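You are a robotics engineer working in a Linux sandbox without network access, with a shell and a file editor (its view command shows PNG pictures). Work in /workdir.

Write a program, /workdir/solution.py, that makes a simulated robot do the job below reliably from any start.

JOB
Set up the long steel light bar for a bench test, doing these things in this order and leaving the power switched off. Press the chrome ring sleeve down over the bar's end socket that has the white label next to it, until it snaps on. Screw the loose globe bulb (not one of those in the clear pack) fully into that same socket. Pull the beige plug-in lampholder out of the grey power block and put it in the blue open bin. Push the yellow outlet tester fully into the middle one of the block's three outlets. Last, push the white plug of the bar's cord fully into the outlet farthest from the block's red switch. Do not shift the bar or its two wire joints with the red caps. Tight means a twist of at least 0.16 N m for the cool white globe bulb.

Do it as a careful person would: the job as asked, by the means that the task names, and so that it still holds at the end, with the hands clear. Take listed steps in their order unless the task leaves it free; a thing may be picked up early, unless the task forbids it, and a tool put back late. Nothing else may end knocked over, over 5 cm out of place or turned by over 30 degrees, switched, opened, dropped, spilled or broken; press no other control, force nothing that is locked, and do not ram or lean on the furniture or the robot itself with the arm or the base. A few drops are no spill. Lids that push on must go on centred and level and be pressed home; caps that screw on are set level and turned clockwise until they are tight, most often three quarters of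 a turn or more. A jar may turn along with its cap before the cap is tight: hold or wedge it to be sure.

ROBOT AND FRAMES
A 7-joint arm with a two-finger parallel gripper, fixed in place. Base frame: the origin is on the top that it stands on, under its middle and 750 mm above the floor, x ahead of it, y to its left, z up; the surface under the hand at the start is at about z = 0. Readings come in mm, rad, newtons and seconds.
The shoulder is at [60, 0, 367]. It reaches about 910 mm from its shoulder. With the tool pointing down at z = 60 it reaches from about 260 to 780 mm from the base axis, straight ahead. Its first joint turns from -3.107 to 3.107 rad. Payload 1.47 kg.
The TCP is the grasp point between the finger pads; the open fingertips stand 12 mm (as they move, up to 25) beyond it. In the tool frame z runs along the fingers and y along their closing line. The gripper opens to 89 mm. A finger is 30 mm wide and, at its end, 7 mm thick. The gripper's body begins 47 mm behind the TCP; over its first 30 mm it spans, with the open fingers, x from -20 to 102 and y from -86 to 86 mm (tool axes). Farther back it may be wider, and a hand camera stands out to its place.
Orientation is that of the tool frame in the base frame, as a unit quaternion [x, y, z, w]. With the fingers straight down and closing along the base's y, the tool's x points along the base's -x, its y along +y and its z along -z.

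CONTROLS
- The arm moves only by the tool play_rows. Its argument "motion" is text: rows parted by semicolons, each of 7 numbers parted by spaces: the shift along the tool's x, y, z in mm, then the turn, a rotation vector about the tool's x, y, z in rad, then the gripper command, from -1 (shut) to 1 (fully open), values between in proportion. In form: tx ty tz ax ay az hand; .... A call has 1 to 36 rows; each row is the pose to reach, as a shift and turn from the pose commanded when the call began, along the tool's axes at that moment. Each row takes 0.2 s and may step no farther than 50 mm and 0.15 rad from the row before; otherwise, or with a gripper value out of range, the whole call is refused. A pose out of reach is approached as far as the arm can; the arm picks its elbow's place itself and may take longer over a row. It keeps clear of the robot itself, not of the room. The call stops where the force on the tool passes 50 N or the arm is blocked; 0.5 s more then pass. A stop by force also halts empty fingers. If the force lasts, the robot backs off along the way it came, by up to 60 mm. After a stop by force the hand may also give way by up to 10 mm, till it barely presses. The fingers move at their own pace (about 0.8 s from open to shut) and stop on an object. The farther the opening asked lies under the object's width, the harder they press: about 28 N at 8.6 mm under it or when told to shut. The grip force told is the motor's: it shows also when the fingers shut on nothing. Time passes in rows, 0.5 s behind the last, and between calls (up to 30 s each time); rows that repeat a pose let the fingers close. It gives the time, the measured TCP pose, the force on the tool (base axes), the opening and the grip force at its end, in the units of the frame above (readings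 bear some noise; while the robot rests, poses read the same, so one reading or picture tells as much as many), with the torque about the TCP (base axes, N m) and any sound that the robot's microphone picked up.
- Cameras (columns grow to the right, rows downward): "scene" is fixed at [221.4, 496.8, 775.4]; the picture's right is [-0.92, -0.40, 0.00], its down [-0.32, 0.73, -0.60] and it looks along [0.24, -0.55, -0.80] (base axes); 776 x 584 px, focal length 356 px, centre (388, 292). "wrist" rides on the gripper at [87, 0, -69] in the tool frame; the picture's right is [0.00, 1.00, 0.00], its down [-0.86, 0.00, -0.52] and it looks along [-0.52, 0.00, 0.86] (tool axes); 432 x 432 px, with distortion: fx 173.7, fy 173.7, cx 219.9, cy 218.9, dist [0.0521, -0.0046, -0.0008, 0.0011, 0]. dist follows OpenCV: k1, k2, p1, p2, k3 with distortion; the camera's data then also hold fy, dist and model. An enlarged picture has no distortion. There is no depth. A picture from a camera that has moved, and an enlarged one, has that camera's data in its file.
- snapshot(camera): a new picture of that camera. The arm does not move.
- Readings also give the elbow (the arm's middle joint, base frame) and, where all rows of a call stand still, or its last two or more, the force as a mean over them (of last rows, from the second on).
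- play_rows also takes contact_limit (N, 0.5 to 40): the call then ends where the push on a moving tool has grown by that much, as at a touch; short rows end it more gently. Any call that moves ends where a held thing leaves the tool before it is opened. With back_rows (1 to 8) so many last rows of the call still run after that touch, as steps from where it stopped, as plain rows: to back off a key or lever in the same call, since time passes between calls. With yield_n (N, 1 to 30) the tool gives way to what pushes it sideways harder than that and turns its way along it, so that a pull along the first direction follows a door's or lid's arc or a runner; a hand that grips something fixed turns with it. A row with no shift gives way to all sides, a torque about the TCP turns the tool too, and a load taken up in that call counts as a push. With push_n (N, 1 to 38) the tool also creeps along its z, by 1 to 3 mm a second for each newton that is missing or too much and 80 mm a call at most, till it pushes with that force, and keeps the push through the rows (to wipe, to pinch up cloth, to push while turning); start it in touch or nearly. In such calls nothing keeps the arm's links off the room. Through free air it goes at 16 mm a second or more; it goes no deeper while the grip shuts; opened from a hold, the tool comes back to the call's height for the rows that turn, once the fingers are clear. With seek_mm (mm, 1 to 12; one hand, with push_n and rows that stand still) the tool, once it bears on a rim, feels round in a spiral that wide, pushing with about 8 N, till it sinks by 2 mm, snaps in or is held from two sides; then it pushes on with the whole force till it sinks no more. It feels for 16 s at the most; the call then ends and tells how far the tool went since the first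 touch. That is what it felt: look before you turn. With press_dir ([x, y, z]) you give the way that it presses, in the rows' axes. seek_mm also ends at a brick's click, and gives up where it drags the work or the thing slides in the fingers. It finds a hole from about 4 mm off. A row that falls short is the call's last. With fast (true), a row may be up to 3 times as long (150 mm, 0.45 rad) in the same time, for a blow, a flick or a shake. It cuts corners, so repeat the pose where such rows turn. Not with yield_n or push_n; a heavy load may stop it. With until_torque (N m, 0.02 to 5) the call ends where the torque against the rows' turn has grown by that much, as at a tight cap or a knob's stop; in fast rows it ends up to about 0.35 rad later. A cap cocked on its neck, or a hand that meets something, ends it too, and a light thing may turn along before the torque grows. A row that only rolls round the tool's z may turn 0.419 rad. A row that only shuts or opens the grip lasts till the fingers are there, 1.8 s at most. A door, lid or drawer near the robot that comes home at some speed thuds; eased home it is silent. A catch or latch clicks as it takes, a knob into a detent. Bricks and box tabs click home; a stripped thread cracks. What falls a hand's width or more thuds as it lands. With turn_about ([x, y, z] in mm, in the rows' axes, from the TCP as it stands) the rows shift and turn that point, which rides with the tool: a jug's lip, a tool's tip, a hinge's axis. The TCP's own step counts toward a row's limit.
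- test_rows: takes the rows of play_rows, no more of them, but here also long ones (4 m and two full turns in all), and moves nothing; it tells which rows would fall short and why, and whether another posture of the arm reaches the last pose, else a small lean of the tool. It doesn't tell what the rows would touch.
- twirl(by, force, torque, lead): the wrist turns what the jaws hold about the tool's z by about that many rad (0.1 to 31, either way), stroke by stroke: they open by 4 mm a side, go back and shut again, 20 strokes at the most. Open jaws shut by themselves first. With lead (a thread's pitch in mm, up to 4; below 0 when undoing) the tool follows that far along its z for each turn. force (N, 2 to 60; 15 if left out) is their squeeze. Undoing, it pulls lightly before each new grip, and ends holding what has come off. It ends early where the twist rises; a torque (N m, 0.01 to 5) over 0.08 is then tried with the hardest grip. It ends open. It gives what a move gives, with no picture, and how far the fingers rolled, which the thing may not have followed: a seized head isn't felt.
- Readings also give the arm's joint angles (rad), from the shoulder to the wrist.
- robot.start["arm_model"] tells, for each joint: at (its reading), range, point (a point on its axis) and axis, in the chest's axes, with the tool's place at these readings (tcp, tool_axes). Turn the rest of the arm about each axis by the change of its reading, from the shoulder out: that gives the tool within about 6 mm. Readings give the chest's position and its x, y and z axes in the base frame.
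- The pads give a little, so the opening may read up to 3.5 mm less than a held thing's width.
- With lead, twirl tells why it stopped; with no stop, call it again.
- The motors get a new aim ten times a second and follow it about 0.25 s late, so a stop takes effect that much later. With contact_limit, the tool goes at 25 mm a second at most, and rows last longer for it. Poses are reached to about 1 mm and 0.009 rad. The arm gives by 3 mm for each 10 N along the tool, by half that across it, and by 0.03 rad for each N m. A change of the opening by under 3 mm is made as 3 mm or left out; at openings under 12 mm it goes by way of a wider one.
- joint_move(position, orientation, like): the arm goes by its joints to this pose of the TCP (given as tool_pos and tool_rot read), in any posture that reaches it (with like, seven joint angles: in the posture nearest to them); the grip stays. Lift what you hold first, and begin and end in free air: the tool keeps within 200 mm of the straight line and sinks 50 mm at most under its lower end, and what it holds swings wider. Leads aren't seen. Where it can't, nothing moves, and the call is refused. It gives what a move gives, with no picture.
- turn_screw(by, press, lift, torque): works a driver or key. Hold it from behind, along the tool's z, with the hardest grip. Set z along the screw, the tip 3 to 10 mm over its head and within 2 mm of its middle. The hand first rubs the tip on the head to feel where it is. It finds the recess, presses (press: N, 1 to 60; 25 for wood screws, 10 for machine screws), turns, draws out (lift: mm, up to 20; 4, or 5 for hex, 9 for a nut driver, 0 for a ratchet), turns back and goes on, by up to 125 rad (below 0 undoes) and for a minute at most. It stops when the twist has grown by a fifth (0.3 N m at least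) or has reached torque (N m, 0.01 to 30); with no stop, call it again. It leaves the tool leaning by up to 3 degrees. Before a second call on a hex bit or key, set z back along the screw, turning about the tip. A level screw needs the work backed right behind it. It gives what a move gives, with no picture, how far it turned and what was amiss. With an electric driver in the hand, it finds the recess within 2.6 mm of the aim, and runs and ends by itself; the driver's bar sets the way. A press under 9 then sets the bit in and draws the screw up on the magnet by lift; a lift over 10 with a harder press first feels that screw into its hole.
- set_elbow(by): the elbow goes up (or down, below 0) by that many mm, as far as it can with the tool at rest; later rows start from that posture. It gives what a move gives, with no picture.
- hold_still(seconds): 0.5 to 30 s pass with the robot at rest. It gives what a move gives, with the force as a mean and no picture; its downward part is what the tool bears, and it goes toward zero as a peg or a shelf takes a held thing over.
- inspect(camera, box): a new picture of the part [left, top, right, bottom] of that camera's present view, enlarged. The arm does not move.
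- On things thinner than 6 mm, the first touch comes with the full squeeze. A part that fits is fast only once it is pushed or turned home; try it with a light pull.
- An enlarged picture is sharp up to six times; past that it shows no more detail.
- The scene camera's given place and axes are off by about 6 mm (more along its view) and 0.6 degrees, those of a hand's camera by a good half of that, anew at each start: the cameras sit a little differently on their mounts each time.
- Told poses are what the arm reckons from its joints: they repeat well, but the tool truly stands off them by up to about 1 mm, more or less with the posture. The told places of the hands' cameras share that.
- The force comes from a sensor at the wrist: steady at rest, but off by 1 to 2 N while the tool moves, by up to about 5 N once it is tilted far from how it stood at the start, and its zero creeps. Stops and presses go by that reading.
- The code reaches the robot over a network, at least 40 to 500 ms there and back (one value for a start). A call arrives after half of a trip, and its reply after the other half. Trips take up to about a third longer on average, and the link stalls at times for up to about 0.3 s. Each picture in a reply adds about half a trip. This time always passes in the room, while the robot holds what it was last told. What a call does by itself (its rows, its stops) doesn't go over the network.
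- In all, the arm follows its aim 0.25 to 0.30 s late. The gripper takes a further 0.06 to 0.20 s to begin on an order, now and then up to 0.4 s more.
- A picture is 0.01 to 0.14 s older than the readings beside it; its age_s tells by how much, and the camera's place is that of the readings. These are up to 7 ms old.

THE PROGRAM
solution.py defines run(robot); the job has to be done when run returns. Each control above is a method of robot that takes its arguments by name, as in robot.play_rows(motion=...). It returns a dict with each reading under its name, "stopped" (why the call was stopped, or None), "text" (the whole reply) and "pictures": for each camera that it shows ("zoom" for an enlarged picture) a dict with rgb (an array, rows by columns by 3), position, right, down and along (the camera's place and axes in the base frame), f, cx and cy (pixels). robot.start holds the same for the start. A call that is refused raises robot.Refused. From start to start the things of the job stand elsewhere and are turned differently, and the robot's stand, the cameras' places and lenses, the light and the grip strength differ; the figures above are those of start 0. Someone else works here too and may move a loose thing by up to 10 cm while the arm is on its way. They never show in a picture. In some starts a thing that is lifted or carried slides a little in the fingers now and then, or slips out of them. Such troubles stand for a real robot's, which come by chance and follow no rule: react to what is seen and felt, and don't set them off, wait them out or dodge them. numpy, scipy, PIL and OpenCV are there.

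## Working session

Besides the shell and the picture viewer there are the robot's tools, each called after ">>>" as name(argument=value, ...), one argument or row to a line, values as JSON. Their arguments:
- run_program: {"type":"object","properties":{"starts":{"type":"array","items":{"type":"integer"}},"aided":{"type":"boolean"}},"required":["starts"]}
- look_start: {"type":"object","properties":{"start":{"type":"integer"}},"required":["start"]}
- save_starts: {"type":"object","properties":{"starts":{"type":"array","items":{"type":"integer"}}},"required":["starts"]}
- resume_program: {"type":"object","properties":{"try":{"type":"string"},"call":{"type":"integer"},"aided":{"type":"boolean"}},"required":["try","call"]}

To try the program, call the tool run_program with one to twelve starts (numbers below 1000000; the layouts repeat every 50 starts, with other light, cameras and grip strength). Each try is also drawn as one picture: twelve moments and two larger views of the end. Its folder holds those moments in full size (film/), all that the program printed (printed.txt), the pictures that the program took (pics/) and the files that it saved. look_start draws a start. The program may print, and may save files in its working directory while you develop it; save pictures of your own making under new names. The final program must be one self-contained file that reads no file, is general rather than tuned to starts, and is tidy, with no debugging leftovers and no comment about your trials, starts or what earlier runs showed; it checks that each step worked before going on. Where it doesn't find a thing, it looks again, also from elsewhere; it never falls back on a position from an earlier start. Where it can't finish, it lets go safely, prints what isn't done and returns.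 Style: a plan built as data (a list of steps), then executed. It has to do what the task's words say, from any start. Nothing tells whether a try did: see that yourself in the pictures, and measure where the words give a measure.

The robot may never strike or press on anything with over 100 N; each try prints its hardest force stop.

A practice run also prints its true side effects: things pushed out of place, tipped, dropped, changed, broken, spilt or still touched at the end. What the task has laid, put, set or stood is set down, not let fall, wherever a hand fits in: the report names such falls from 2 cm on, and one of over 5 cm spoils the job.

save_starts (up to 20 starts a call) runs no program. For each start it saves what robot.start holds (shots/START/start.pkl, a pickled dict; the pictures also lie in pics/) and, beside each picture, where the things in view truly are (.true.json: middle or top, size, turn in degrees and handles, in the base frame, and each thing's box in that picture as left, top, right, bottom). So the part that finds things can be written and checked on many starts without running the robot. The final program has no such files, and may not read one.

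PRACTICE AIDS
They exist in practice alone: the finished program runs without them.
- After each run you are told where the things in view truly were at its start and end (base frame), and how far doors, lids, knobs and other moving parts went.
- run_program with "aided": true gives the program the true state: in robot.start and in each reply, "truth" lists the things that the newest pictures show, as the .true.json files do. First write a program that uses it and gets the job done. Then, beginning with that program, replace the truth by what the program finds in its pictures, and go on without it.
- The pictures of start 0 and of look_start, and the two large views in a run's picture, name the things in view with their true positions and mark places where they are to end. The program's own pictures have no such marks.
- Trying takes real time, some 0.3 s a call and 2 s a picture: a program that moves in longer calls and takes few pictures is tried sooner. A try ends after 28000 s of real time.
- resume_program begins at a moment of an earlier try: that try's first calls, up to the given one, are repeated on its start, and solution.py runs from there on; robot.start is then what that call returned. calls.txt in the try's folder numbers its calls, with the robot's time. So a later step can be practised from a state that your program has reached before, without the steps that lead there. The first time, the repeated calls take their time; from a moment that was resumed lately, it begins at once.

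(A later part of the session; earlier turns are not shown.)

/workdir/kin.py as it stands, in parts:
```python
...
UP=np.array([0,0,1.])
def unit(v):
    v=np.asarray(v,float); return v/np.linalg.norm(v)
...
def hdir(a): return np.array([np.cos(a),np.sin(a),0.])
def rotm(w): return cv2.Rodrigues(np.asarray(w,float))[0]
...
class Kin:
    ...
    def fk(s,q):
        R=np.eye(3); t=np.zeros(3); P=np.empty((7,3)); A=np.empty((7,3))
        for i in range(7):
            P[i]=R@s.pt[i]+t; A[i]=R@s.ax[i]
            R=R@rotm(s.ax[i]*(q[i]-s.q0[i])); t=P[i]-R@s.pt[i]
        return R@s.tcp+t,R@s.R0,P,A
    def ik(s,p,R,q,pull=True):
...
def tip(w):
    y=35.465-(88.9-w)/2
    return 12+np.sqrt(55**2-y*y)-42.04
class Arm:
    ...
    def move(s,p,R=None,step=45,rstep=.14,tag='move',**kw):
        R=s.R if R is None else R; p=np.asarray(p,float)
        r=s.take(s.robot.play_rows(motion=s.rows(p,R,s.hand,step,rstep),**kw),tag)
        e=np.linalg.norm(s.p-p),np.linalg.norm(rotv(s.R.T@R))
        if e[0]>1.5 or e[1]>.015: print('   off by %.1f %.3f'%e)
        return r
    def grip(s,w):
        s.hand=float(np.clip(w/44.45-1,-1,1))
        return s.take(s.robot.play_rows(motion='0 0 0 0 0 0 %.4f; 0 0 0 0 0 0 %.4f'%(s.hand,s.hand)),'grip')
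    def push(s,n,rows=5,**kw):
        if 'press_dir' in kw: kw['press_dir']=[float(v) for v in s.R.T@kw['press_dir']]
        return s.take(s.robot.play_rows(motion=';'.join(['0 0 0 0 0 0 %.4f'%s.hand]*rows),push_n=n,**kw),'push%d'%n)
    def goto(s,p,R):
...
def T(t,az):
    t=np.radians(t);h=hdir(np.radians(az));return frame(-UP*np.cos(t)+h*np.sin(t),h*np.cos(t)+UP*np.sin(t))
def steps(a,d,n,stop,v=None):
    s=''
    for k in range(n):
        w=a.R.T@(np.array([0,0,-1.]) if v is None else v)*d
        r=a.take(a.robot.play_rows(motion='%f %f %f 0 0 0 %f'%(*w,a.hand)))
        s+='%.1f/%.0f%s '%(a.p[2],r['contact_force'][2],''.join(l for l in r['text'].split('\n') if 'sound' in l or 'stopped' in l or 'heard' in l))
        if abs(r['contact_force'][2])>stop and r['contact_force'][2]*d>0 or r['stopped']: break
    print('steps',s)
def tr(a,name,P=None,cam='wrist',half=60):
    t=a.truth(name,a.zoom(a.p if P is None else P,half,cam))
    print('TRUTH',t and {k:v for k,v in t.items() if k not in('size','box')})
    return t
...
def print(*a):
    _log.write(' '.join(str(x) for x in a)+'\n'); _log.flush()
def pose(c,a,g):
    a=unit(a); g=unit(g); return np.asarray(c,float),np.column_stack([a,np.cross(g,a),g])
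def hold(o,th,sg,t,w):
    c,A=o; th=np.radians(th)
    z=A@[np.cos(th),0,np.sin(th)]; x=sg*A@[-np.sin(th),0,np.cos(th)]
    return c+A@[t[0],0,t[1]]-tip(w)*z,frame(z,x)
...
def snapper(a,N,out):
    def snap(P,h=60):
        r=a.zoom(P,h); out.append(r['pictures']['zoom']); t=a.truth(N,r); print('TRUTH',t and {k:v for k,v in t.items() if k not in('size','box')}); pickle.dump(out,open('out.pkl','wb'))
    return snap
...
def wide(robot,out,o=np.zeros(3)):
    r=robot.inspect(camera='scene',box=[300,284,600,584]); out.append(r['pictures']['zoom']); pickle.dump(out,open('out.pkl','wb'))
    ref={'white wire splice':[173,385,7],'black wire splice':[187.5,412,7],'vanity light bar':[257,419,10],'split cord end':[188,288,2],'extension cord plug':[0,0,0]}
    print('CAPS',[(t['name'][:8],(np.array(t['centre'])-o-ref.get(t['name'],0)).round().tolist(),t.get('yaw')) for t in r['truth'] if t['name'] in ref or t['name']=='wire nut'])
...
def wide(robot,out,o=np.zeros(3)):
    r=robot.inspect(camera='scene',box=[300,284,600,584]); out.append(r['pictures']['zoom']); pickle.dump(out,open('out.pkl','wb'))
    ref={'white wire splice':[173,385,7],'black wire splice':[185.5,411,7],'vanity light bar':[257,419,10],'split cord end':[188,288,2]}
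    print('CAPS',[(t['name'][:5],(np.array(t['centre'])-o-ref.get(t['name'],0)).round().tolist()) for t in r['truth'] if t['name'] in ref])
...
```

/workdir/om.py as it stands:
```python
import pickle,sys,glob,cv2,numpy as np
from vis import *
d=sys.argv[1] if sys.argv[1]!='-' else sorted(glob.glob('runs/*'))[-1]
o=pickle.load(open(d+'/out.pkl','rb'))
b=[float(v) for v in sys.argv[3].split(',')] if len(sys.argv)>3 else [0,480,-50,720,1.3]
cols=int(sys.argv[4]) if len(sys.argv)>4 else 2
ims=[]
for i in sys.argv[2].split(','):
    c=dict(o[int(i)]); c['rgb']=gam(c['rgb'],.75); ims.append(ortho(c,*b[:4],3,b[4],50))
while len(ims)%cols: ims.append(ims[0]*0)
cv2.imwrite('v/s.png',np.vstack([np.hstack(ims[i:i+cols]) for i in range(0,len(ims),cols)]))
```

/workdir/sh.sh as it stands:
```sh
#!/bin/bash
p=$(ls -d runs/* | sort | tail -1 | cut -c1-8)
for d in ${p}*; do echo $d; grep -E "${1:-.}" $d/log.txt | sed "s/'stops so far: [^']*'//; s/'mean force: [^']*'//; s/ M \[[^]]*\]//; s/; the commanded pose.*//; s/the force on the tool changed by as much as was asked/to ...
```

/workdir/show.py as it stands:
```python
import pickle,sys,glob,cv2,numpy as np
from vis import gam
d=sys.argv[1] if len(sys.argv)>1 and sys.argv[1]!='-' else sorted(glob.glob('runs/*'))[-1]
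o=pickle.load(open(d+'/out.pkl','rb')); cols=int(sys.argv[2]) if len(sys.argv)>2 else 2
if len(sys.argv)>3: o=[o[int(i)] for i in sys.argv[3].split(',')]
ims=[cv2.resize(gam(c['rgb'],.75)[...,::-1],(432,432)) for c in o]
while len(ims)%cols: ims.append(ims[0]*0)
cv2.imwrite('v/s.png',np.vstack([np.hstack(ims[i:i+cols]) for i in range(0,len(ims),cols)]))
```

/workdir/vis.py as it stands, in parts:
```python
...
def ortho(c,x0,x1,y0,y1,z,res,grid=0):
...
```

>>> run_program(
  starts=[2],
  aided=true,
)

```text
start 2: the program ran to its end; ended at 52 s after 28 calls; force stops 0; side effects: none; picture: runs/036_start2/film.png
truly, at the start (base frame, mm): fourth lampholder middle [279.0, 603.0, 17.0], turned to 0.0 degrees (shut -2.0, open 2.0); plug-in lampholder middle [240.0, 105.0, 53.0], turned -90.0 degrees; parts bin top [423.0, 158.0, 4.0], turned 178.0 degrees; outlet tester middle [329.0, 309.0, 14.0], turned -107.0 degrees; middle bench outlet middle [240.0, 155.0, 31.0], turned -90.0 degrees; extension cord plug middle [71.0, 720.0, 8.0], turned -91.0 degrees; left bench outlet middle [240.0, 205.0, 31.0], turned -90.0 degrees; battery cap middle [325.0, 223.0, 10.0], turned 99.0 degrees; voltage pen middle [335.0, 150.0, 9.0], turned 99.0 degrees; reset button middle [230.0, 66.0, 42.0], slid to -0.0 (shut 0.0, open 3.0); parts bin middle [423.0, 158.0, 38.0], turned 178.0 degrees; cool white globe bulb middle [440.0, 450.0, 50.0], turned -90.0 degrees; power block switch middle [240.0, 8.0, 44.0], turned to -12.0 degrees (shut -12.0, open 12.0)
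truly, at the end (base frame, mm): fourth lampholder middle [279.0, 603.0, 17.0], turned to 0.0 degrees (shut -2.0, open 2.0); plug-in lampholder middle [240.0, 105.0, 53.0], turned -90.0 degrees; parts bin top [423.0, 158.0, 4.0], turned 178.0 degrees; outlet tester middle [329.0, 309.0, 14.0], turned -107.0 degrees; middle bench outlet middle [240.0, 155.0, 31.0], turned -90.0 degrees; extension cord plug middle [362.0, 659.0, 11.0], turned -151.0 degrees; left bench outlet middle [240.0, 205.0, 31.0], turned -90.0 degrees; wire nut middle [169.0, 796.0, 7.0], turned -151.0 degrees; wire nut middle [180.0, 819.0, 7.0], turned -126.0 degrees; white wire splice middle [174.0, 787.0, 7.0], turned -151.0 degrees; black wire splice middle [189.0, 813.0, 7.0], turned -126.0 degrees; extension cord middle [152.0, 752.0, 6.0]; live cord tail middle [201.0, 752.0, 3.0]; neutral cord tail middle [185.0, 736.0, 3.0]; green ground screw middle [242.0, 842.0, 3.0], turned -84.0 degrees; white lead middle [245.0, 766.0, 31.0]
truly, parts that move: fourth lampholder turns from -2 (shut) to 2 (open) degrees: 0 at the start, 0 to 0 on the way, 0 at the end; reset button slides from 0 (shut) to 3 (open) mm: -0 at the start, -0 to -0 on the way, -0 at the end; power block switch turns from -12 (shut) to 12 (open) degrees: -12 at the start, -12 to -12 on the way, -12 at the end; third lampholder turns from -2 (shut) to 2 (open) degrees: 0 at the start, 0 to 0 on the way, 0 at the end; second lampholder turns from -2 (shut) to 2 (open) degrees: 0 at the start, 0 to 0 on the way, 0 at the end
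```

```bash
cd /workdir; ./sh.sh "CAPS|stopped|grip|off by|TRUTH" 200 "s/ F \[[^]]*\]//"; python om.py - 0 -80,440,400,1060,0.8 1; tail -1 runs/036_start2/calls.txt
```

```text
runs/036_start2
grip t 6.4 [ 66.8 718.4 104.9] w 28.9 0.1 q [ 1.4   1.16  0.33  0.93 -0.35  1.02 -1.43] []
   off by 3.1 0.007
grip t 11.8 [ 67.2 719.2  28.3] w 24.2 28.1 q [ 1.41  1.28  0.3   0.94 -0.38  0.85 -1.4 ] []
   off by 3.3 0.010
move t 22.4 [362.9 658.9  28.9] w 24.2 27.8 q [ 1.09  1.26  0.09  0.96 -0.11  0.78 -0.73] ["stopped in row 10: touch
   off by 10.5 0.002
grip t 23.8 [362.9 658.9  28.9] w 44.5 0.0 q [ 1.09  1.26  0.09  0.96 -0.11  0.78 -0.73] []
grip t 29.8 [137.5 539.9 156.1] w 39.8 0.1 q [ 1.32  0.48  0.12  1.92 -0.08  0.75 -0.26] []
move t 36.1 [137.9 540.5  24.4] w 39.8 0.1 q [ 1.33  0.78  0.09  1.88 -0.14  0.49 -0.22] ["stopped in row 10: touch
   off by 4.9 0.005
grip t 38.6 [137.8 540.3  25.1] w 4.7 27.9 q [ 1.33  0.78  0.09  1.88 -0.14  0.5  -0.23] []
   off by 2.6 0.003
grip t 49.7 [118.8 839.8  36.4] w 35.5 0.1 q [ 1.51  1.78 -0.06  0.3   0.09  0.26 -0.02] []
   off by 79.1 0.003
   off by 443.8 1.106
CAPS [('white', [1.0, 2.0, 0.0]), ('black', [4.0, 2.0, 0.0])]
   'extension cord plug', 'centre': [362.0, 659.0, 11.0], 'yaw': -151.0, 'tilt': 90, 'foot_top_z': [0.0, 23.0]}
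28 52.0 s inspect
```

View /workdir/v/s.png

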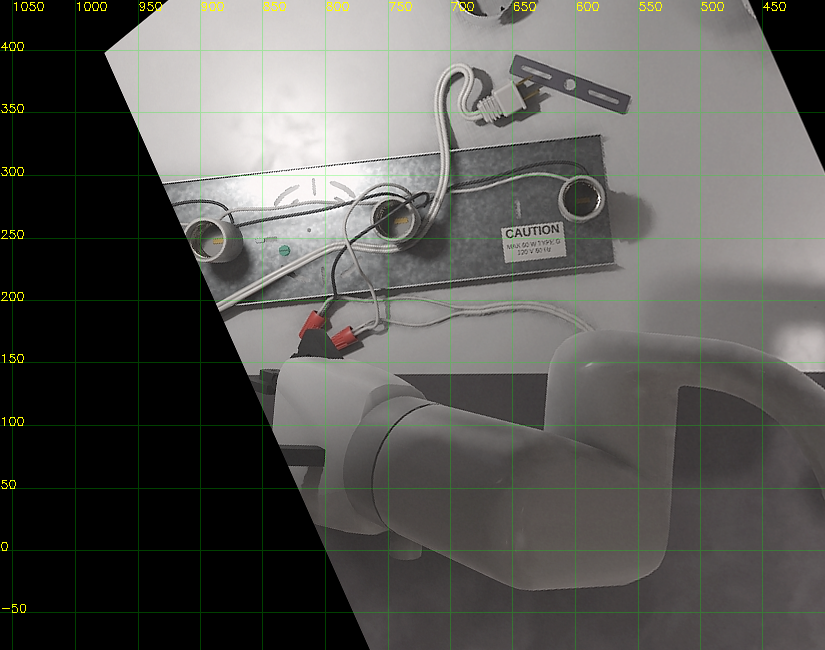

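```bash
cd /workdir; tail -14 runs/036_start2/log.txt | sed 's/ F .* q / q /' | cut -c1-420; python - <<'E'
import pickle,numpy as np
st=pickle.load(open('shots/2/start.pkl','rb')); m=st['arm_model']; print(m['range'])
exec(open('kin.py').read().split('_log=')[0])
k=Kin(st)
for q4 in (0,.2,.3,.4,.5,.6,.8,1.0):
    p,R,P,A=k.fk(np.array([0,1.2,0,q4,0,.5,0])); print(q4,np.linalg.norm(P[5]-P[1]).round(),np.linalg.norm(p-247*R[:,2]-[60,0,367]).round())
p,R,P,A=k.fk(np.array([0,0,0,0,0,0,0.])); print(P.round(),A.round(2),p.round())
E
```

```text
grip t 38.6 [137.8 540.3  25.1] q [ 1.33  0.78  0.09  1.88 -0.14  0.5  -0.23] ['mean force: [0.04, 0.22, 0.16]']
move t 39.7 [138.  540.   45.4] q [ 1.33  0.73  0.1   1.9  -0.13  0.52 -0.23] 
move t 42.1 [110.  640.6  64.9] q [ 1.42  0.94  0.1   1.42 -0.11  0.78 -0.1 ] 
move t 44.1 [104.1 735.5  66.4] q [ 1.46  1.21  0.09  0.96 -0.1   0.81 -0.02] 
move t 46.0 [113.9 816.2  58.5] q [ 1.48  1.4   0.05  0.82 -0.1   0.34  0.08] 
move t 48.1 [118.9 839.8  36.4] q [ 1.51  1.78 -0.06  0.3   0.09  0.26 -0.02] 
   off by 2.6 0.003
grip t 49.7 [118.8 839.8  36.4] q [ 1.51  1.78 -0.06  0.3   0.09  0.26 -0.02] ['mean force: [-0.57, 0.0, 0.59]']
move t 50.8 [119.4 832.3  64.3] q [ 1.5   1.94 -0.   -0.06  0.01  0.46  0.01] ['out of reach, approached as far as the arm can: row 1 (row 1: joint 4 at its end (1 is at the shoulder); short by 5.0 mm and 0.0 rad)']
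   off by 79.1 0.003
move t 51.7 [119.7 831.2  63.8] q [ 1.5   1.95 -0.   -0.07  0.01  0.46  0.01] ['out of reach, approached as far as the arm can: row 1 (row 1: joint 4 at its end (1 is at the shoulder); short by 44.0 mm and 0.105 rad)']
   off by 443.8 1.106
CAPS [('white', [1.0, 2.0, 0.0]), ('black', [4.0, 2.0, 0.0])]
TRUTH {'name': 'extension cord plug', 'centre': [362.0, 659.0, 11.0], 'yaw': -151.0, 'tilt': 90, 'foot_top_z': [0.0, 23.0]}
[[-3.05433, 3.05433], [-2.02458, 2.05949], [-3.05433, 3.05433], [-0.05236, 3.15905], [-3.05433, 3.05433], [-1.65806, 3.10669], [-3.05433, 3.05433]]
0 636.0 678.0
0.2 646.0 693.0
0.3 648.0 698.0
0.4 649.0 701.0
0.5 648.0 703.0
0.6 646.0 703.0
0.8 636.0 697.0
1.0 620.0 685.0
[[  60.    0.  367.]
 [  60.    0.  367.]
 [  60.   -0.  660.]
 [ 113.    0.  660.]
 [  35.   -0. 1003.]
 [  35.   -0. 1003.]
 [ -41.    0. 1100.]] [[ 0.  0.  1.]
 [ 0.  1.  0.]
 [ 0. -0.  1.]
 [ 0.  1.  0.]
 [ 0. -0.  1.]
 [-0.  1.  0.]
 [ 0. -0.  1.]] [ -41.    0. 1249.]
```

```bash
cd /workdir; cat >> kin.py <<'E'
def leaned(a,t,R,w):
    t=np.asarray(t,float); ax=unit(np.cross(UP,t-[60,0,0]))
    for d in range(0,58,3):
        Q=rotm(-ax*np.radians(d))@R; p=t-tip(w)*Q[:,2]+[0,0,15*abs(Q[2,0])]
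        q=a.kin.ik(p,Q,a.q)
        if q is not None and q[3]>.85: break
    return p,Q
def tipat(a,t,R,w=5,**kw):
    return a.move(*leaned(a,t,R,w),**kw)
E
cat kin.py > solution.py; cat >> solution.py <<'E'
BOX=[250,304,530,584]
def run(robot):
    a=Arm(robot); N='extension cord plug'; out=[]; snap=snapper(a,N,out); O=np.array([0,400,0.])
    W=lambda: wide(robot,out,O)
    tipat(a,O+[120,460,8],T(0,85),step=15)
    a.grip(36); a.move(a.p+[0,-60,80]); a.move(O+[200,200,200],T(10,70)); a.move(O+[330,50,200],T(0,20)); W()
    tipat(a,O+[362,259,90],T(0,-61),23); tipat(a,O+[362,259,2],T(0,-61),23,step=10,contact_limit=5); a.grip(0); a.move(a.p+[0,0,25],step=10)
    for q,az in (([370,160,50],-70),([360,60,50],-70),([370,0,50],-70)):
        tipat(a,O+q,T(0,az),23,step=15)
    a.move(a.p-[0,0,60],step=8,contact_limit=2); a.grip(45); a.move(a.p+[0,0,130]); W(); tr(a,N,O+[370,0,0])
E
grep -n "" runs/036_start2/calls.txt | sed -n '20,24p' | cut -c1-60
```

```text
20:20 42.1 s play_rows
21:21 44.1 s play_rows
22:22 46.0 s play_rows
23:23 48.1 s play_rows
24:24 49.7 s play_rows
```

>>> resume_program(
  try="036_start2",
  call=22,
  aided=true,
)

```text
start 2: the program ran to its end; ended at 77 s after 18 calls; force stops 0; side effects: none; picture: runs/037_start2/film.png
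truly, at the start (base frame, mm): fourth lampholder middle [279.0, 603.0, 17.0], turned to 0.0 degrees (shut -2.0, open 2.0); plug-in lampholder middle [240.0, 105.0, 53.0], turned -90.0 degrees; parts bin top [423.0, 158.0, 4.0], turned 178.0 degrees; outlet tester middle [329.0, 309.0, 14.0], turned -107.0 degrees; middle bench outlet middle [240.0, 155.0, 31.0], turned -90.0 degrees; extension cord plug middle [71.0, 720.0, 8.0], turned -91.0 degrees; left bench outlet middle [240.0, 205.0, 31.0], turned -90.0 degrees; battery cap middle [325.0, 223.0, 10.0], turned 99.0 degrees; voltage pen middle [335.0, 150.0, 9.0], turned 99.0 degrees; reset button middle [230.0, 66.0, 42.0], slid to -0.0 (shut 0.0, open 3.0); parts bin middle [423.0, 158.0, 38.0], turned 178.0 degrees; cool white globe bulb middle [440.0, 450.0, 50.0], turned -90.0 degrees; power block switch middle [240.0, 8.0, 44.0], turned to -12.0 degrees (shut -12.0, open 12.0)
truly, at the end (base frame, mm): fourth lampholder middle [279.0, 603.0, 17.0], turned to -0.0 degrees (shut -2.0, open 2.0); plug-in lampholder middle [240.0, 105.0, 53.0], turned -90.0 degrees; outlet tester middle [329.0, 309.0, 14.0], turned -107.0 degrees; middle bench outlet middle [240.0, 155.0, 31.0], turned -90.0 degrees; extension cord plug middle [368.0, 400.0, 12.0], turned -159.0 degrees; left bench outlet middle [240.0, 205.0, 31.0], turned -90.0 degrees; cool white globe bulb middle [447.0, 460.0, 50.0], turned -89.0 degrees; battery cap middle [325.0, 223.0, 10.0], turned 99.0 degrees; mounting crossbar middle [375.0, 609.0, 1.0], turned -111.0 degrees; parts bin middle [423.0, 158.0, 38.0], turned 178.0 degrees; voltage pen middle [335.0, 150.0, 9.0], turned 99.0 degrees; chrome socket sleeve middle [448.0, 677.0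, 11.0], turned -90.0 degrees; parts dish middle [590.0, 195.0, 21.0], turned -90.0 degrees; extension cord middle [178.0, 641.0, 7.0]; split cord end middle [190.0, 691.0, 2.0], turned -99.0 degrees; third lampholder middle [264.0, 747.0, 17.0], turned to 0.0 degrees (shut -2.0, open 2.0)
truly, parts that move: fourth lampholder turns from -2 (shut) to 2 (open) degrees: 0 at the start, 0 to 0 on the way, -0 at the end; reset button slides from 0 (shut) to 3 (open) mm: -0 at the start, -0 to -0 on the way, -0 at the end; power block switch turns from -12 (shut) to 12 (open) degrees: -12 at the start, -12 to -12 on the way, -12 at the end; third lampholder turns from -2 (shut) to 2 (open) degrees: 0 at the start, 0 to 0 on the way, 0 at the end; second lampholder turns from -2 (shut) to 2 (open) degrees: 0 at the start, 0 to 0 on the way, 0 at the end
```

```bash
cd /workdir; ./sh.sh "CAPS|stopped|grip|off by|TRUTH" 200 "s/ F \[[^]]*\]//"; python om.py - 0,1 -80,440,360,1000,1.0 2; tail -1 runs/037_start2/calls.txt
```

```text
runs/037_start2
grip t 49.0 [119.  839.3  33. ] w 35.9 0.1 q [ 1.49  1.79  0.01  0.43 -0.09 -0.08  0.09] []
CAPS [('split', [5.0, 1.0, 0.0])]
grip t 63.9 [360.8 657.1  27.7] w 26.5 27.8 q [ 1.23  1.29 -0.18  0.89  0.23  0.86  2.11] []
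move t 73.8 [369.6 400.7  27.4] w 26.1 28.2 q [ 1.14  0.7  -0.2   2.05  0.32  0.42  1.92] ["stopped in row 8: touch
   off by 12.3 0.002
grip t 75.0 [370.2 399.7  27.5] w 44.9 0.1 q [ 1.14  0.7  -0.2   2.05  0.32  0.42  1.92] []
CAPS [('split', [2.0, 3.0, 0.0])]
   'extension cord plug', 'centre': [368.0, 400.0, 12.0], 'yaw': -159.0, 'tilt': 90, 'foot_top_z': [0.0, 24.0]}
40 76.9 s inspect
```

View /workdir/v/s.png

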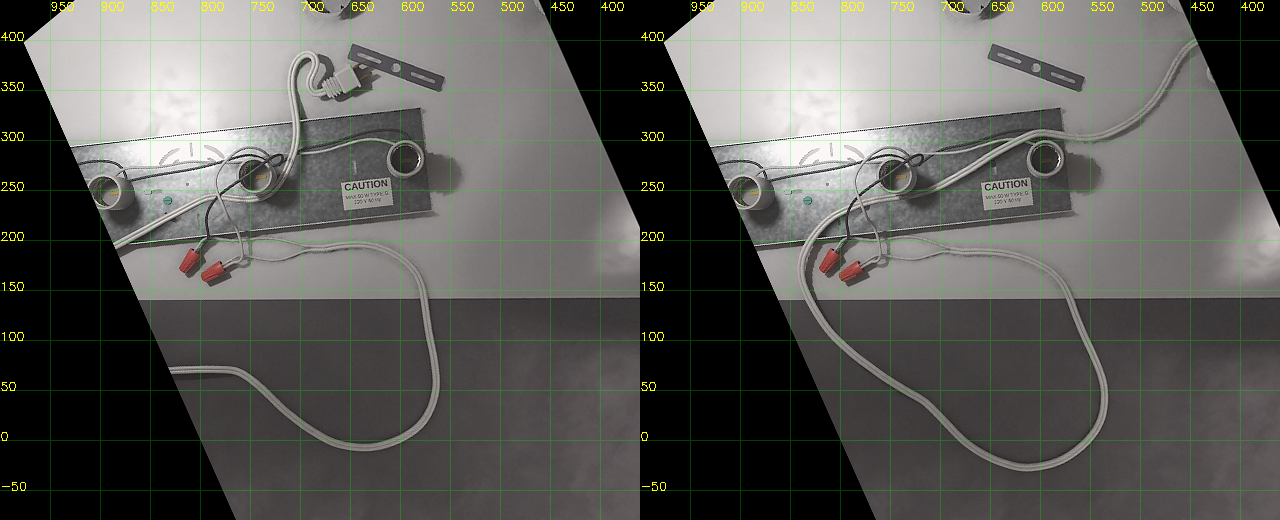

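```bash
cd /workdir; sed -n '189,197p' runs/026_start50/calls.txt | cut -c1-80; head -12 runs/026_start50/log.txt | cut -c1-120; cat >> kin.py <<'E'
from vis import ortho
def strand(a,out,c,o):
    r=a.robot.snapshot(camera='wrist'); cam=r['pictures']['wrist']; out.append(cam)
    x0,x1,y0,y1=-100+o[0],135+o[0],225+max(0,o[1]) if o[1]<100 else 500,460+o[1]
    g=ortho(cam,x0,x1,y0,y1,3,1.).astype(np.float32).mean(2)
    th=cv2.morphologyEx(g,cv2.MORPH_TOPHAT,cv2.getStructuringElement(2,(17,17)))
    n,l,st,_=cv2.connectedComponentsWithStats((th>.4*np.percentile(th,99.5)).astype(np.uint8))
    i,j=np.nonzero(l==1+np.argmax(st[1:,4])); return np.c_[x1-i,y1-j]
def oncord(P,k):
    Q=P[np.linalg.norm(P-P[k],axis=1)<18]; c=Q.mean(0); d=np.linalg.svd(Q-c,full_matrices=False)[2][0]; d*=np.sign(d[1])
    return np.r_[c,0],np.degrees(np.arctan2(d[1],d[0]))
def grab(a,G,az):
    tipat(a,G+[0,0,90],T(0,az)); a.grip(40); tipat(a,G+[0,0,-5],T(0,az),step=15,contact_limit=3); a.move(a.p+[0,0,1]); a.grip(0); a.move(a.p+[0,0,20],step=10)
def ppose(t): return pose([*t['centre'][:2],7.5],hdir(np.radians(t['yaw']+90)),UP)
E
sed -i 's/^from vis import ortho$//' kin.py; python - <<'E'
v=open('/workdir/vis.py').read()
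k=open('/workdir/kin.py').read()
if 'def ortho' not in k: open('/workdir/kin.py','w').write(k+v.split('\n',1)[1])
E
cat kin.py > solution.py; cat >> solution.py <<'E'
BOX=[300,284,600,584]
def run(robot):
    a=Arm(robot); N='extension cord plug'; out=[]; snap=snapper(a,N,out); O=np.zeros(3)
    W=lambda: wide(robot,out,O)
    a.goto([350,0,300],T(0,0)); a.goto([200,300,250],T(0,0))
    tipat(a,O+[70,320,80],T(0,-1),23); a.grip(29); tipat(a,O+[70,320,0],T(0,-1),23,step=10,contact_limit=8); a.grip(0); a.move(a.p+[0,0,20],step=10)
    for q,az in (([120,300,32],40),([190,285,34],80),([280,285,34],90),([365,295,32],80)):
        tipat(a,O+q,T(0,az),23,step=15)
    a.move(a.p-[0,0,40],step=4,contact_limit=2); a.grip(45); a.move(a.p+[0,0,130]); snap(O+[365,295,0],50)
    a.move(O+[100,280,220],T(0,90)); P=strand(a,out,0,O); G,az=oncord(P,np.argmin(np.abs(P[:,1]-255))); print('G',G,az); grab(a,G,az)
    for q,az in (([90,340,35],95),([100,430,35],85),([125,520,30],75),([130,560,10],70)):
        tipat(a,O+q,T(0,az),step=15)
    a.grip(36); a.move(a.p+[0,0,130]); a.move(O+[365,280,170],T(0,80)); o=ppose(tr(a,N,O+[365,295,0]))
    p,R=hold(o,-90,1,(0,-5),23); a.move(p+[0,0,80],R); a.move(p,step=10,contact_limit=5); a.grip(0); a.move(a.p+[0,0,25],step=10)
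    for q,az in (([410,220,35],70),([425,110,35],50),([430,10,32],35)):
        tipat(a,O+q,T(0,az),23,step=15)
    a.move(a.p-[0,0,40],step=4,contact_limit=2); a.grip(45); a.move(a.p+[0,0,160]); snap(O+[430,10,0],50); W()
    a.move(O+[330,200,250],T(0,60)); a.move(O+[60,290,220],T(0,90)); P=strand(a,out,0,O); G,az=oncord(P,np.argmin(P[:,0]+1000*(P[:,1]<255))); print('G',G,az); grab(a,G,az)
    for q,az in (([40,380,30],75),([85,450,10],70)):
        tipat(a,O+q,T(0,az),step=15)
    a.grip(45); a.move(a.p+[0,0,160]); a.move(O+[330,200,250],T(0,60)); a.move(O+[400,0,200],T(20,35)); W(); snap(O+[430,10,0],50)
E
```

```text
189 327.7 s play_rows
190 329.6 s play_rows
191 330.8 s play_rows
192 332.1 s play_rows
193 333.7 s joint_move
194 336.0 s joint_move
195 336.1 s inspect
196 338.8 s joint_move
197 340.3 s play_rows
move t 327.7 [ 253.5 -244.8   82.8] F [-5.1, 4.1, 29.7] M [0.32, 0.51, -0.09] w 32.1 28.4 q [-0.69  0.38  0.01  2.4  -0.
   off by 2.0 0.000
grip t 329.6 [ 253.4 -244.7   82.8] F [-0.2, -0.1, 0.2] M [0.02, -0.03, -0.01] w 50.0 0.0 q [-0.69  0.38  0.01  2.4  -0.
move t 330.8 [ 286.  -243.4  124.5] F [0.0, -0.1, -0.2] M [0.02, 0.02, 0.0] w 50.0 0.0 q [-0.66  0.3   0.04  2.33 -0.41 
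   off by 7.9 0.019
move t 332.1 [ 285.6 -242.6  243.7] F [0.0, -0.4, 0.3] M [0.06, 0.0, -0.03] w 50.0 0.0 q [-0.64  0.03  0.05  2.27 -0.34 
goto t 333.7 [350.2   0.5 300.4] F [-0.3, -0.4, 0.4] M [0.09, -0.05, 0.0] w 50.0 0.0 q [ 0.   -0.62  0.    2.67 -0.01  1
   wanted [350.   0. 300.] [-0.   -0.61  0.    2.66  0.    1.09 -0.52] rot err 0.0063
goto t 336.0 [200.  300.3 300.8] F [-0.2, -0.1, 0.2] M [0.02, -0.03, 0.02] w 50.0 0.1 q [ 1.11 -0.45  0.03  2.55  0.01  
   wanted [200. 300. 300.] [ 1.13 -0.45 -0.    2.55 -0.    1.04  0.09] rot err 0.0040
TRUTH [('extension cord plug', [71.0, 320.0, 8.0]), ('white wire splice', [173.0, 385.0, 7.0])]
goto t 338.8 [ 71.1 319.5 107.6] F [-0.3, -0.1, 0.4] M [0.03, -0.05, 0.02] w 50.0 0.1 q [ 1.43  0.04  0.11  2.79 -0.01  
```

>>> resume_program(
  try="026_start50",
  call=192,
  aided=true,
)

```text
start 50: the program ran to its end; ended at 436 s after 60 calls; force stops 0; side effects: extension cord is still touched; picture: runs/038_start50/film.png
truly, at the start (base frame, mm): fourth lampholder middle [279.0, 203.0, 17.0], turned to 0.0 degrees (shut -2.0, open 2.0); plug-in lampholder middle [240.0, -295.0, 53.0], turned -90.0 degrees; parts bin top [442.0, -271.0, 4.0], turned -6.0 degrees; outlet tester middle [328.0, -91.0, 14.0], turned -107.0 degrees; middle bench outlet middle [240.0, -245.0, 31.0], turned -90.0 degrees; extension cord plug middle [71.0, 320.0, 8.0], turned -91.0 degrees; left bench outlet middle [240.0, -195.0, 31.0], turned -90.0 degrees; test button middle [250.0, -334.0, 42.0], slid to -0.0 (shut 0.0, open 3.0); power block switch middle [240.0, -392.0, 44.0], turned to -12.0 degrees (shut -12.0, open 12.0); reset button middle [230.0, -334.0, 42.0], slid to -0.0 (shut 0.0, open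 3.0); dimmer knob middle [240.0, -463.0, 47.0], turned to 135.0 degrees (shut -135.0, open 135.0); parts bin middle [442.0, -271.0, 38.0], turned -6.0 degrees; cross screwdriver middle [345.0, -475.0, 15.0], turned -84.0 degrees; voltage pen middle [335.0, -250.0, 9.0], turned 99.0 degrees; battery cap middle [324.0, -177.0, 10.0], turned 99.0 degrees; pliers middle [183.0, -499.0, 8.0], turned 88.0 degrees
truly, at the end (base frame, mm): fourth lampholder middle [280.0, 202.0, 17.0], turned to -0.2 degrees (shut -2.0, open 2.0); plug-in lampholder middle [443.0, -271.0, 33.0], turned -96.0 degrees; parts bin top [442.0, -271.0, 4.0], turned -6.0 degrees; outlet tester middle [238.0, -245.0, 60.0], turned -90.0 degrees; middle bench outlet middle [240.0, -245.0, 31.0], turned -90.0 degrees; extension cord plug middle [389.0, 83.0, 8.0], turned -26.0 degrees; left bench outlet middle [240.0, -195.0, 31.0], turned -90.0 degrees; battery cap middle [324.0, -177.0, 10.0], turned 99.0 degrees; cool white globe bulb middle [280.0, 202.0, 67.0], turned -7.0 degrees; chrome socket sleeve middle [280.0, 202.0, 33.0], turned -92.0 degrees; mounting crossbar middle [375.0, 209.0, 1.0], turned -111.0 degrees; voltage pen middle [335.0, -250.0, 9.0], turned 99.0 degrees; insulation offcut middle [580.0, -190.0, 16.0], turned 108.0 degrees; parts bin middle [442.0, -271.0, 38.0], turned -6.0 degrees; insulation offcut middle [606.0, -188.0, 16.0], turned 108.0 degrees; insulation offcut middle [572.0, -220.0, 16.0], turned 108.0 degrees
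truly, parts that move: fourth lampholder turns from -2 (shut) to 2 (open) degrees: 0 at the start, -0.2 to 0 on the way, -0.2 at the end; test button slides from 0 (shut) to 3 (open) mm: -0 at the start, -0 to -0 on the way, -0 at the end; power block switch turns from -12 (shut) to 12 (open) degrees: -12 at the start, -12 to -12 on the way, -12 at the end; reset button slides from 0 (shut) to 3 (open) mm: -0 at the start, -0 to -0 on the way, -0 at the end; dimmer knob turns from -135 (shut) to 135 (open) degrees: 135 at the start, 135 to 135 on the way, 135 at the end; voltage pen button slides from 0 (shut) to 2 (open) mm: -0 at the start, -0 to -0 on the way, -0 at the end; third lampholder turns from -2 (shut) to 2 (open) degrees: -0 at the start, -0 to -0 on the way, 0 at the end; second lampholder turns from -2 (shut) to 2 (open) degrees: -0 at the start, -0 to -0 on the way, -0 at the end
```

```bash
cd /workdir; ./sh.sh "CAPS|stopped|grip|off by|TRUTH|^G" 170 "s/ F \[[^]]*\]//; s/ q \[[^]]*\]//"; python show.py - 4 0,2,3,5,6; tail -1 runs/038_start50/calls.txt
```

```text
runs/038_start50
grip t 340.9 [ 69.5 320.7 105. ] w 28.9 0.1 [, ]
move t 345.1 [ 71.  319.9  30.1] w 28.9 0.0 [, "stopped in row 9: touch
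   off by 5.3 0.002
grip t 346.5 [ 70.3 320.1  30.2] w 23.2 27.6 [, ]
move t 357.7 [365.1 294.6  30.3] w 22.7 27.9 [, "stopped in row 9: touch
   off by 14.0 0.000
grip t 359.1 [365.1 294.6  30.2] w 44.8 0.1 [, ]
   off by 2.0 0.004
   'extension cord plug', 'centre': [349.0, 297.0, 9.0], 'yaw': 13.0, 'tilt': 90, 'foot_top_z': [0.0, 18.0]}
G [108.41 253.44   0.  ] 116.90558090381805
grip t 365.7 [108.3 253.5 114.6] w 40.0 0.2 [, ]
   off by 32.7 0.005
grip t 371.5 [108.6 253.5  53.8] w 0.0 22.5 [, ]
grip t 381.7 [130.4 559.5  34.6] w 35.9 0.1 [, ]
   'extension cord plug', 'centre': [349.0, 297.0, 9.0], 'yaw': 13.0, 'tilt': 90, 'foot_top_z': [0.0, 18.0]}
move t 392.5 [349.3 296.8  33.6] w 35.9 0.0 [, "stopped in row 9: touch
   off by 6.2 0.003
grip t 394.0 [349.3 296.8  33.6] w 23.5 27.6 [, ]
   off by 1.6 0.003
move t 404.0 [429.9  10.6  33.4] w 23.5 27.9 [, "stopped in row 8: touch
   off by 15.6 0.000
grip t 405.4 [429.9  10.6  33.4] w 44.3 0.2 [, ]
   'extension cord plug', 'centre': [418.0, 30.0, 8.0], 'yaw': -29.0, 'tilt': 90, 'foot_top_z': [0.0, 15.0]}
CAPS [('split', [2.0, -41.0, 0.0])]
   off by 1.5 0.003
G [107.29 296.75   0.  ] 82.69958388695765
grip t 414.2 [107.4 296.8 114. ] w 39.7 0.1 [, ]
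move t 418.9 [108.  297.2  24.3] w 39.7 0.1 [, "stopped in row 7: touch
   off by 4.8 0.006
grip t 421.4 [108.  297.5  25.2] w 4.9 27.7 [, ]
grip t 428.7 [ 85.1 449.8  34.7] w 44.8 0.0 [, ]
CAPS [('split', [16.0, -14.0, 0.0])]
   'extension cord plug', 'centre': [389.0, 83.0, 8.0], 'yaw': -26.0, 'tilt': 90, 'foot_top_z': [0.0, 15.0]}
252 435.6 s inspect
```

View /workdir/v/s.png

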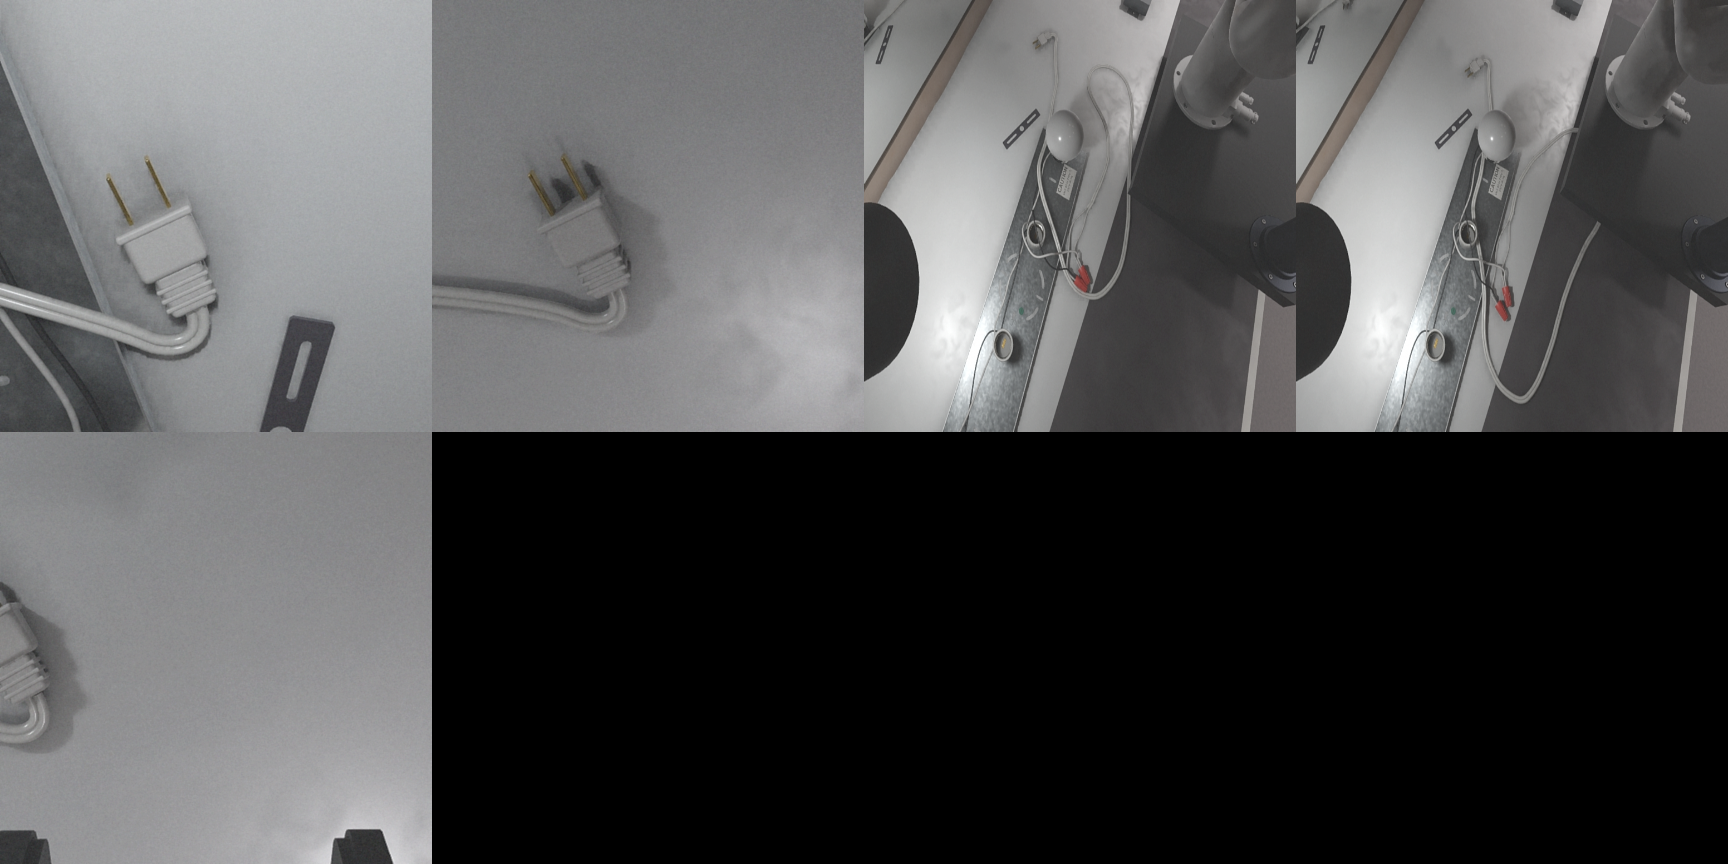

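```bash
cd /workdir; grep -B1 "off by 32" runs/038_start50/log.txt | head -1 | cut -c1-400; cat kin.py > solution.py; cat >> solution.py <<'E'
BOX=[300,284,600,584]
def run(robot):
    a=Arm(robot); N='extension cord plug'; out=[]; snap=snapper(a,N,out); O=np.zeros(3); a.hand=0
    o=pose([389,83,7.5],hdir(np.radians(64)),UP); G=(-33,1,(-0.5,6),23)
    p,R=hold(o,*G)
    a.move(p-40*R[:,2]+[0,0,40],R); a.grip(38); a.move(p-25*R[:,2]+[0,0,5]); snap(o[0],40); a.move(p+[0,0,-3],step=5,contact_limit=2); a.move(a.p+[0,0,.7]); a.grip(0); a.move(a.p+[0,0,60]); snap(a.p+20*a.R[:,2],36)
    o2=pose([240,-195,40+9+40],-UP,X); p,R=hold(o2,*G)
    a.move([380,-60,160],T(10,20)); a.move(p+[0,0,20],R); a.move(p); snap(a.p+25*a.R[:,2],40); wide(robot,out)
E
```

```text
move t 369.2 [108.5 253.1  52.3] F [-0.2, -0.1, 0.3] M [0.03, -0.03, 0.01] w 40.0 0.1 q [ 0.91  0.25  0.21  2.87 -1.01  0.06  0.08] ["out of reach, approached as far as the arm can: row 5 (row 5: the arm would meet the robot's body; short by 6.0 mm and 0.0 rad)", 'stops so far: 1, the hardest at 50 N']
```

>>> resume_program(
  try="038_start50",
  call=252,
  aided=true,
)

```text
start 50: the program ran to its end; ended at 453 s after 14 calls; force stops 0; side effects: cord plug is still touched; extension cord is still touched; picture: runs/039_start50/film.png
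truly, at the start (base frame, mm): fourth lampholder middle [279.0, 203.0, 17.0], turned to 0.0 degrees (shut -2.0, open 2.0); plug-in lampholder middle [240.0, -295.0, 53.0], turned -90.0 degrees; parts bin top [442.0, -271.0, 4.0], turned -6.0 degrees; outlet tester middle [328.0, -91.0, 14.0], turned -107.0 degrees; middle bench outlet middle [240.0, -245.0, 31.0], turned -90.0 degrees; extension cord plug middle [71.0, 320.0, 8.0], turned -91.0 degrees; left bench outlet middle [240.0, -195.0, 31.0], turned -90.0 degrees; test button middle [250.0, -334.0, 42.0], slid to -0.0 (shut 0.0, open 3.0); power block switch middle [240.0, -392.0, 44.0], turned to -12.0 degrees (shut -12.0, open 12.0); reset button middle [230.0, -334.0, 42.0], slid to -0.0 (shut 0.0, open 3.0); dimmer knob middle [240.0, -463.0, 47.0], turned to 135.0 degrees (shut -135.0, open 135.0); parts bin middle [442.0, -271.0, 38.0], turned -6.0 degrees; cross screwdriver middle [345.0, -475.0, 15.0], turned -84.0 degrees; voltage pen middle [335.0, -250.0, 9.0], turned 99.0 degrees; battery cap middle [324.0, -177.0, 10.0], turned 99.0 degrees; pliers middle [183.0, -499.0, 8.0], turned 88.0 degrees
truly, at the end (base frame, mm): plug-in lampholder middle [443.0, -271.0, 33.0], turned -96.0 degrees; parts bin top [442.0, -271.0, 4.0], turned -6.0 degrees; outlet tester middle [238.0, -245.0, 60.0], turned -90.0 degrees; middle bench outlet middle [240.0, -245.0, 31.0], turned -90.0 degrees; extension cord plug middle [241.0, -194.0, 85.0], turned -90.0 degrees; left bench outlet middle [240.0, -195.0, 31.0], turned -90.0 degrees; battery cap middle [324.0, -177.0, 10.0], turned 99.0 degrees; voltage pen middle [335.0, -250.0, 9.0], turned 99.0 degrees; voltage pen button middle [338.0, -264.0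, 20.0], slid to -0.0 (shut 0.0, open 2.0); test button middle [250.0, -334.0, 42.0], slid to -0.0 (shut 0.0, open 3.0); reset button middle [230.0, -334.0, 42.0], slid to -0.0 (shut 0.0, open 3.0); power block switch middle [240.0, -392.0, 44.0], turned to -12.0 degrees (shut -12.0, open 12.0); parts bin middle [442.0, -271.0, 38.0], turned -6.0 degrees; dimmer knob middle [240.0, -463.0, 47.0], turned to 135.0 degrees (shut -135.0, open 135.0); extension cord middle [195.0, 122.0, 23.0]; pliers middle [183.0, -499.0, 8.0], turned 88.0 degrees
truly, parts that move: fourth lampholder turns from -2 (shut) to 2 (open) degrees: 0 at the start, 0 to 0 on the way, 0 at the end; test button slides from 0 (shut) to 3 (open) mm: -0 at the start, -0 to -0 on the way, -0 at the end; power block switch turns from -12 (shut) to 12 (open) degrees: -12 at the start, -12 to -12 on the way, -12 at the end; reset button slides from 0 (shut) to 3 (open) mm: -0 at the start, -0 to -0 on the way, -0 at the end; dimmer knob turns from -135 (shut) to 135 (open) degrees: 135 at the start, 135 to 135 on the way, 135 at the end; voltage pen button slides from 0 (shut) to 2 (open) mm: -0 at the start, -0 to -0 on the way, -0 at the end; third lampholder turns from -2 (shut) to 2 (open) degrees: -0 at the start, -0 to -0 on the way, 0 at the end; second lampholder turns from -2 (shut) to 2 (open) degrees: -0 at the start, -0 to -0 on the way, -0 at the end
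```

```bash
cd /workdir; ./sh.sh "." 170 "s/ F \[[^]]*\]//"; python show.py - 4; tail -1 runs/039_start50/calls.txt
```

```text
runs/039_start50
move t 437.7 [364.3  34.1  89.1] w 44.8 0.1 q [ 1.5  -0.76 -2.08  2.77  1.05  0.37 -2.83] []
grip t 439.0 [364.3  34.   89.2] w 38.1 0.1 q [ 1.49 -0.76 -2.08  2.77  1.05  0.37 -2.83] [, ]
move t 440.0 [370.7  44.7  45.7] w 37.5 0.0 q [ 1.56 -1.04 -2.19  2.69  0.94  0.17 -2.86] []
   'extension cord plug', 'centre': [389.0, 83.0, 8.0], 'yaw': -26.0, 'tilt': 90, 'foot_top_z': [0.0, 15.0]}
move t 442.5 [378.7  61.7  26. ] w 37.5 0.1 q [ 1.56 -1.23 -2.21  2.68  0.73  0.01 -2.74] [, "stopped in row 7: touch
   off by 3.0 0.003
move t 443.4 [378.6  61.6  26.9] w 38.1 0.0 q [ 1.56 -1.22 -2.21  2.68  0.73  0.01 -2.74] []
grip t 444.9 [378.6  61.6  26.9] w 22.7 27.6 q [ 1.56 -1.22 -2.21  2.68  0.73  0.01 -2.74] [, ]
move t 446.8 [379.   60.7  87.2] w 22.7 28.2 q [ 1.45 -1.02 -2.02  2.8   0.77  0.1  -2.6 ] []
   'extension cord plug', 'centre': [390.0, 82.0, 68.0], 'yaw': -26.0, 'tilt': 91, 'foot_top_z': [60.0, 76.0]}
move t 449.2 [379.4 -59.6 159.1] w 22.7 27.2 q [ 0.05 -0.21 -0.28  2.88  0.12  0.32 -0.68] []
move t 451.2 [ 259.4 -195.5  131.1] w 22.7 28.0 q [-0.22  0.17 -0.34  2.51 -0.29  0.99 -0.34] []
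move t 452.1 [ 260.1 -194.6  109.7] w 22.7 27.8 q [-0.23  0.24 -0.33  2.51 -0.28  0.92 -0.34] []
   'extension cord plug', 'centre': [241.0, -195.0, 85.0], 'yaw': -90.0, 'tilt': 1, 'foot_top_z': [60.0, 110.0]}
CAPS []
266 452.4 s inspect
```

View /workdir/v/s.png

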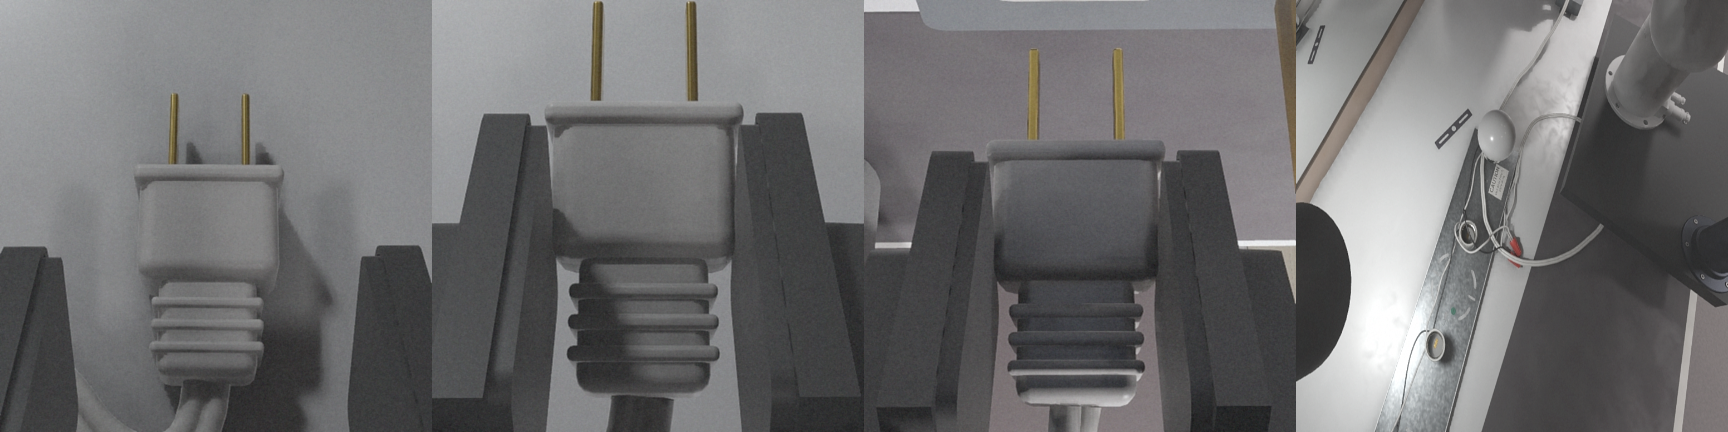

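```bash
cd /workdir; cat kin.py > solution.py; cat >> solution.py <<'E'
BOX=[300,284,600,584]
def run(robot):
    a=Arm(robot); N='extension cord plug'; out=[]; snap=snapper(a,N,out); O=np.zeros(3)
    a.move(a.p+[-1,0,-12]); snap(a.p+30*a.R[:,2],50); a.move(a.p+[0,0,-24],step=2,contact_limit=3); snap(a.p+30*a.R[:,2],50)
    a.push(10,seek_mm=4,press_dir=-UP); snap(a.p+30*a.R[:,2],50)
    steps(a,1.5,14,42); snap(a.p+30*a.R[:,2],50)
E
```

```text
(no output)
```

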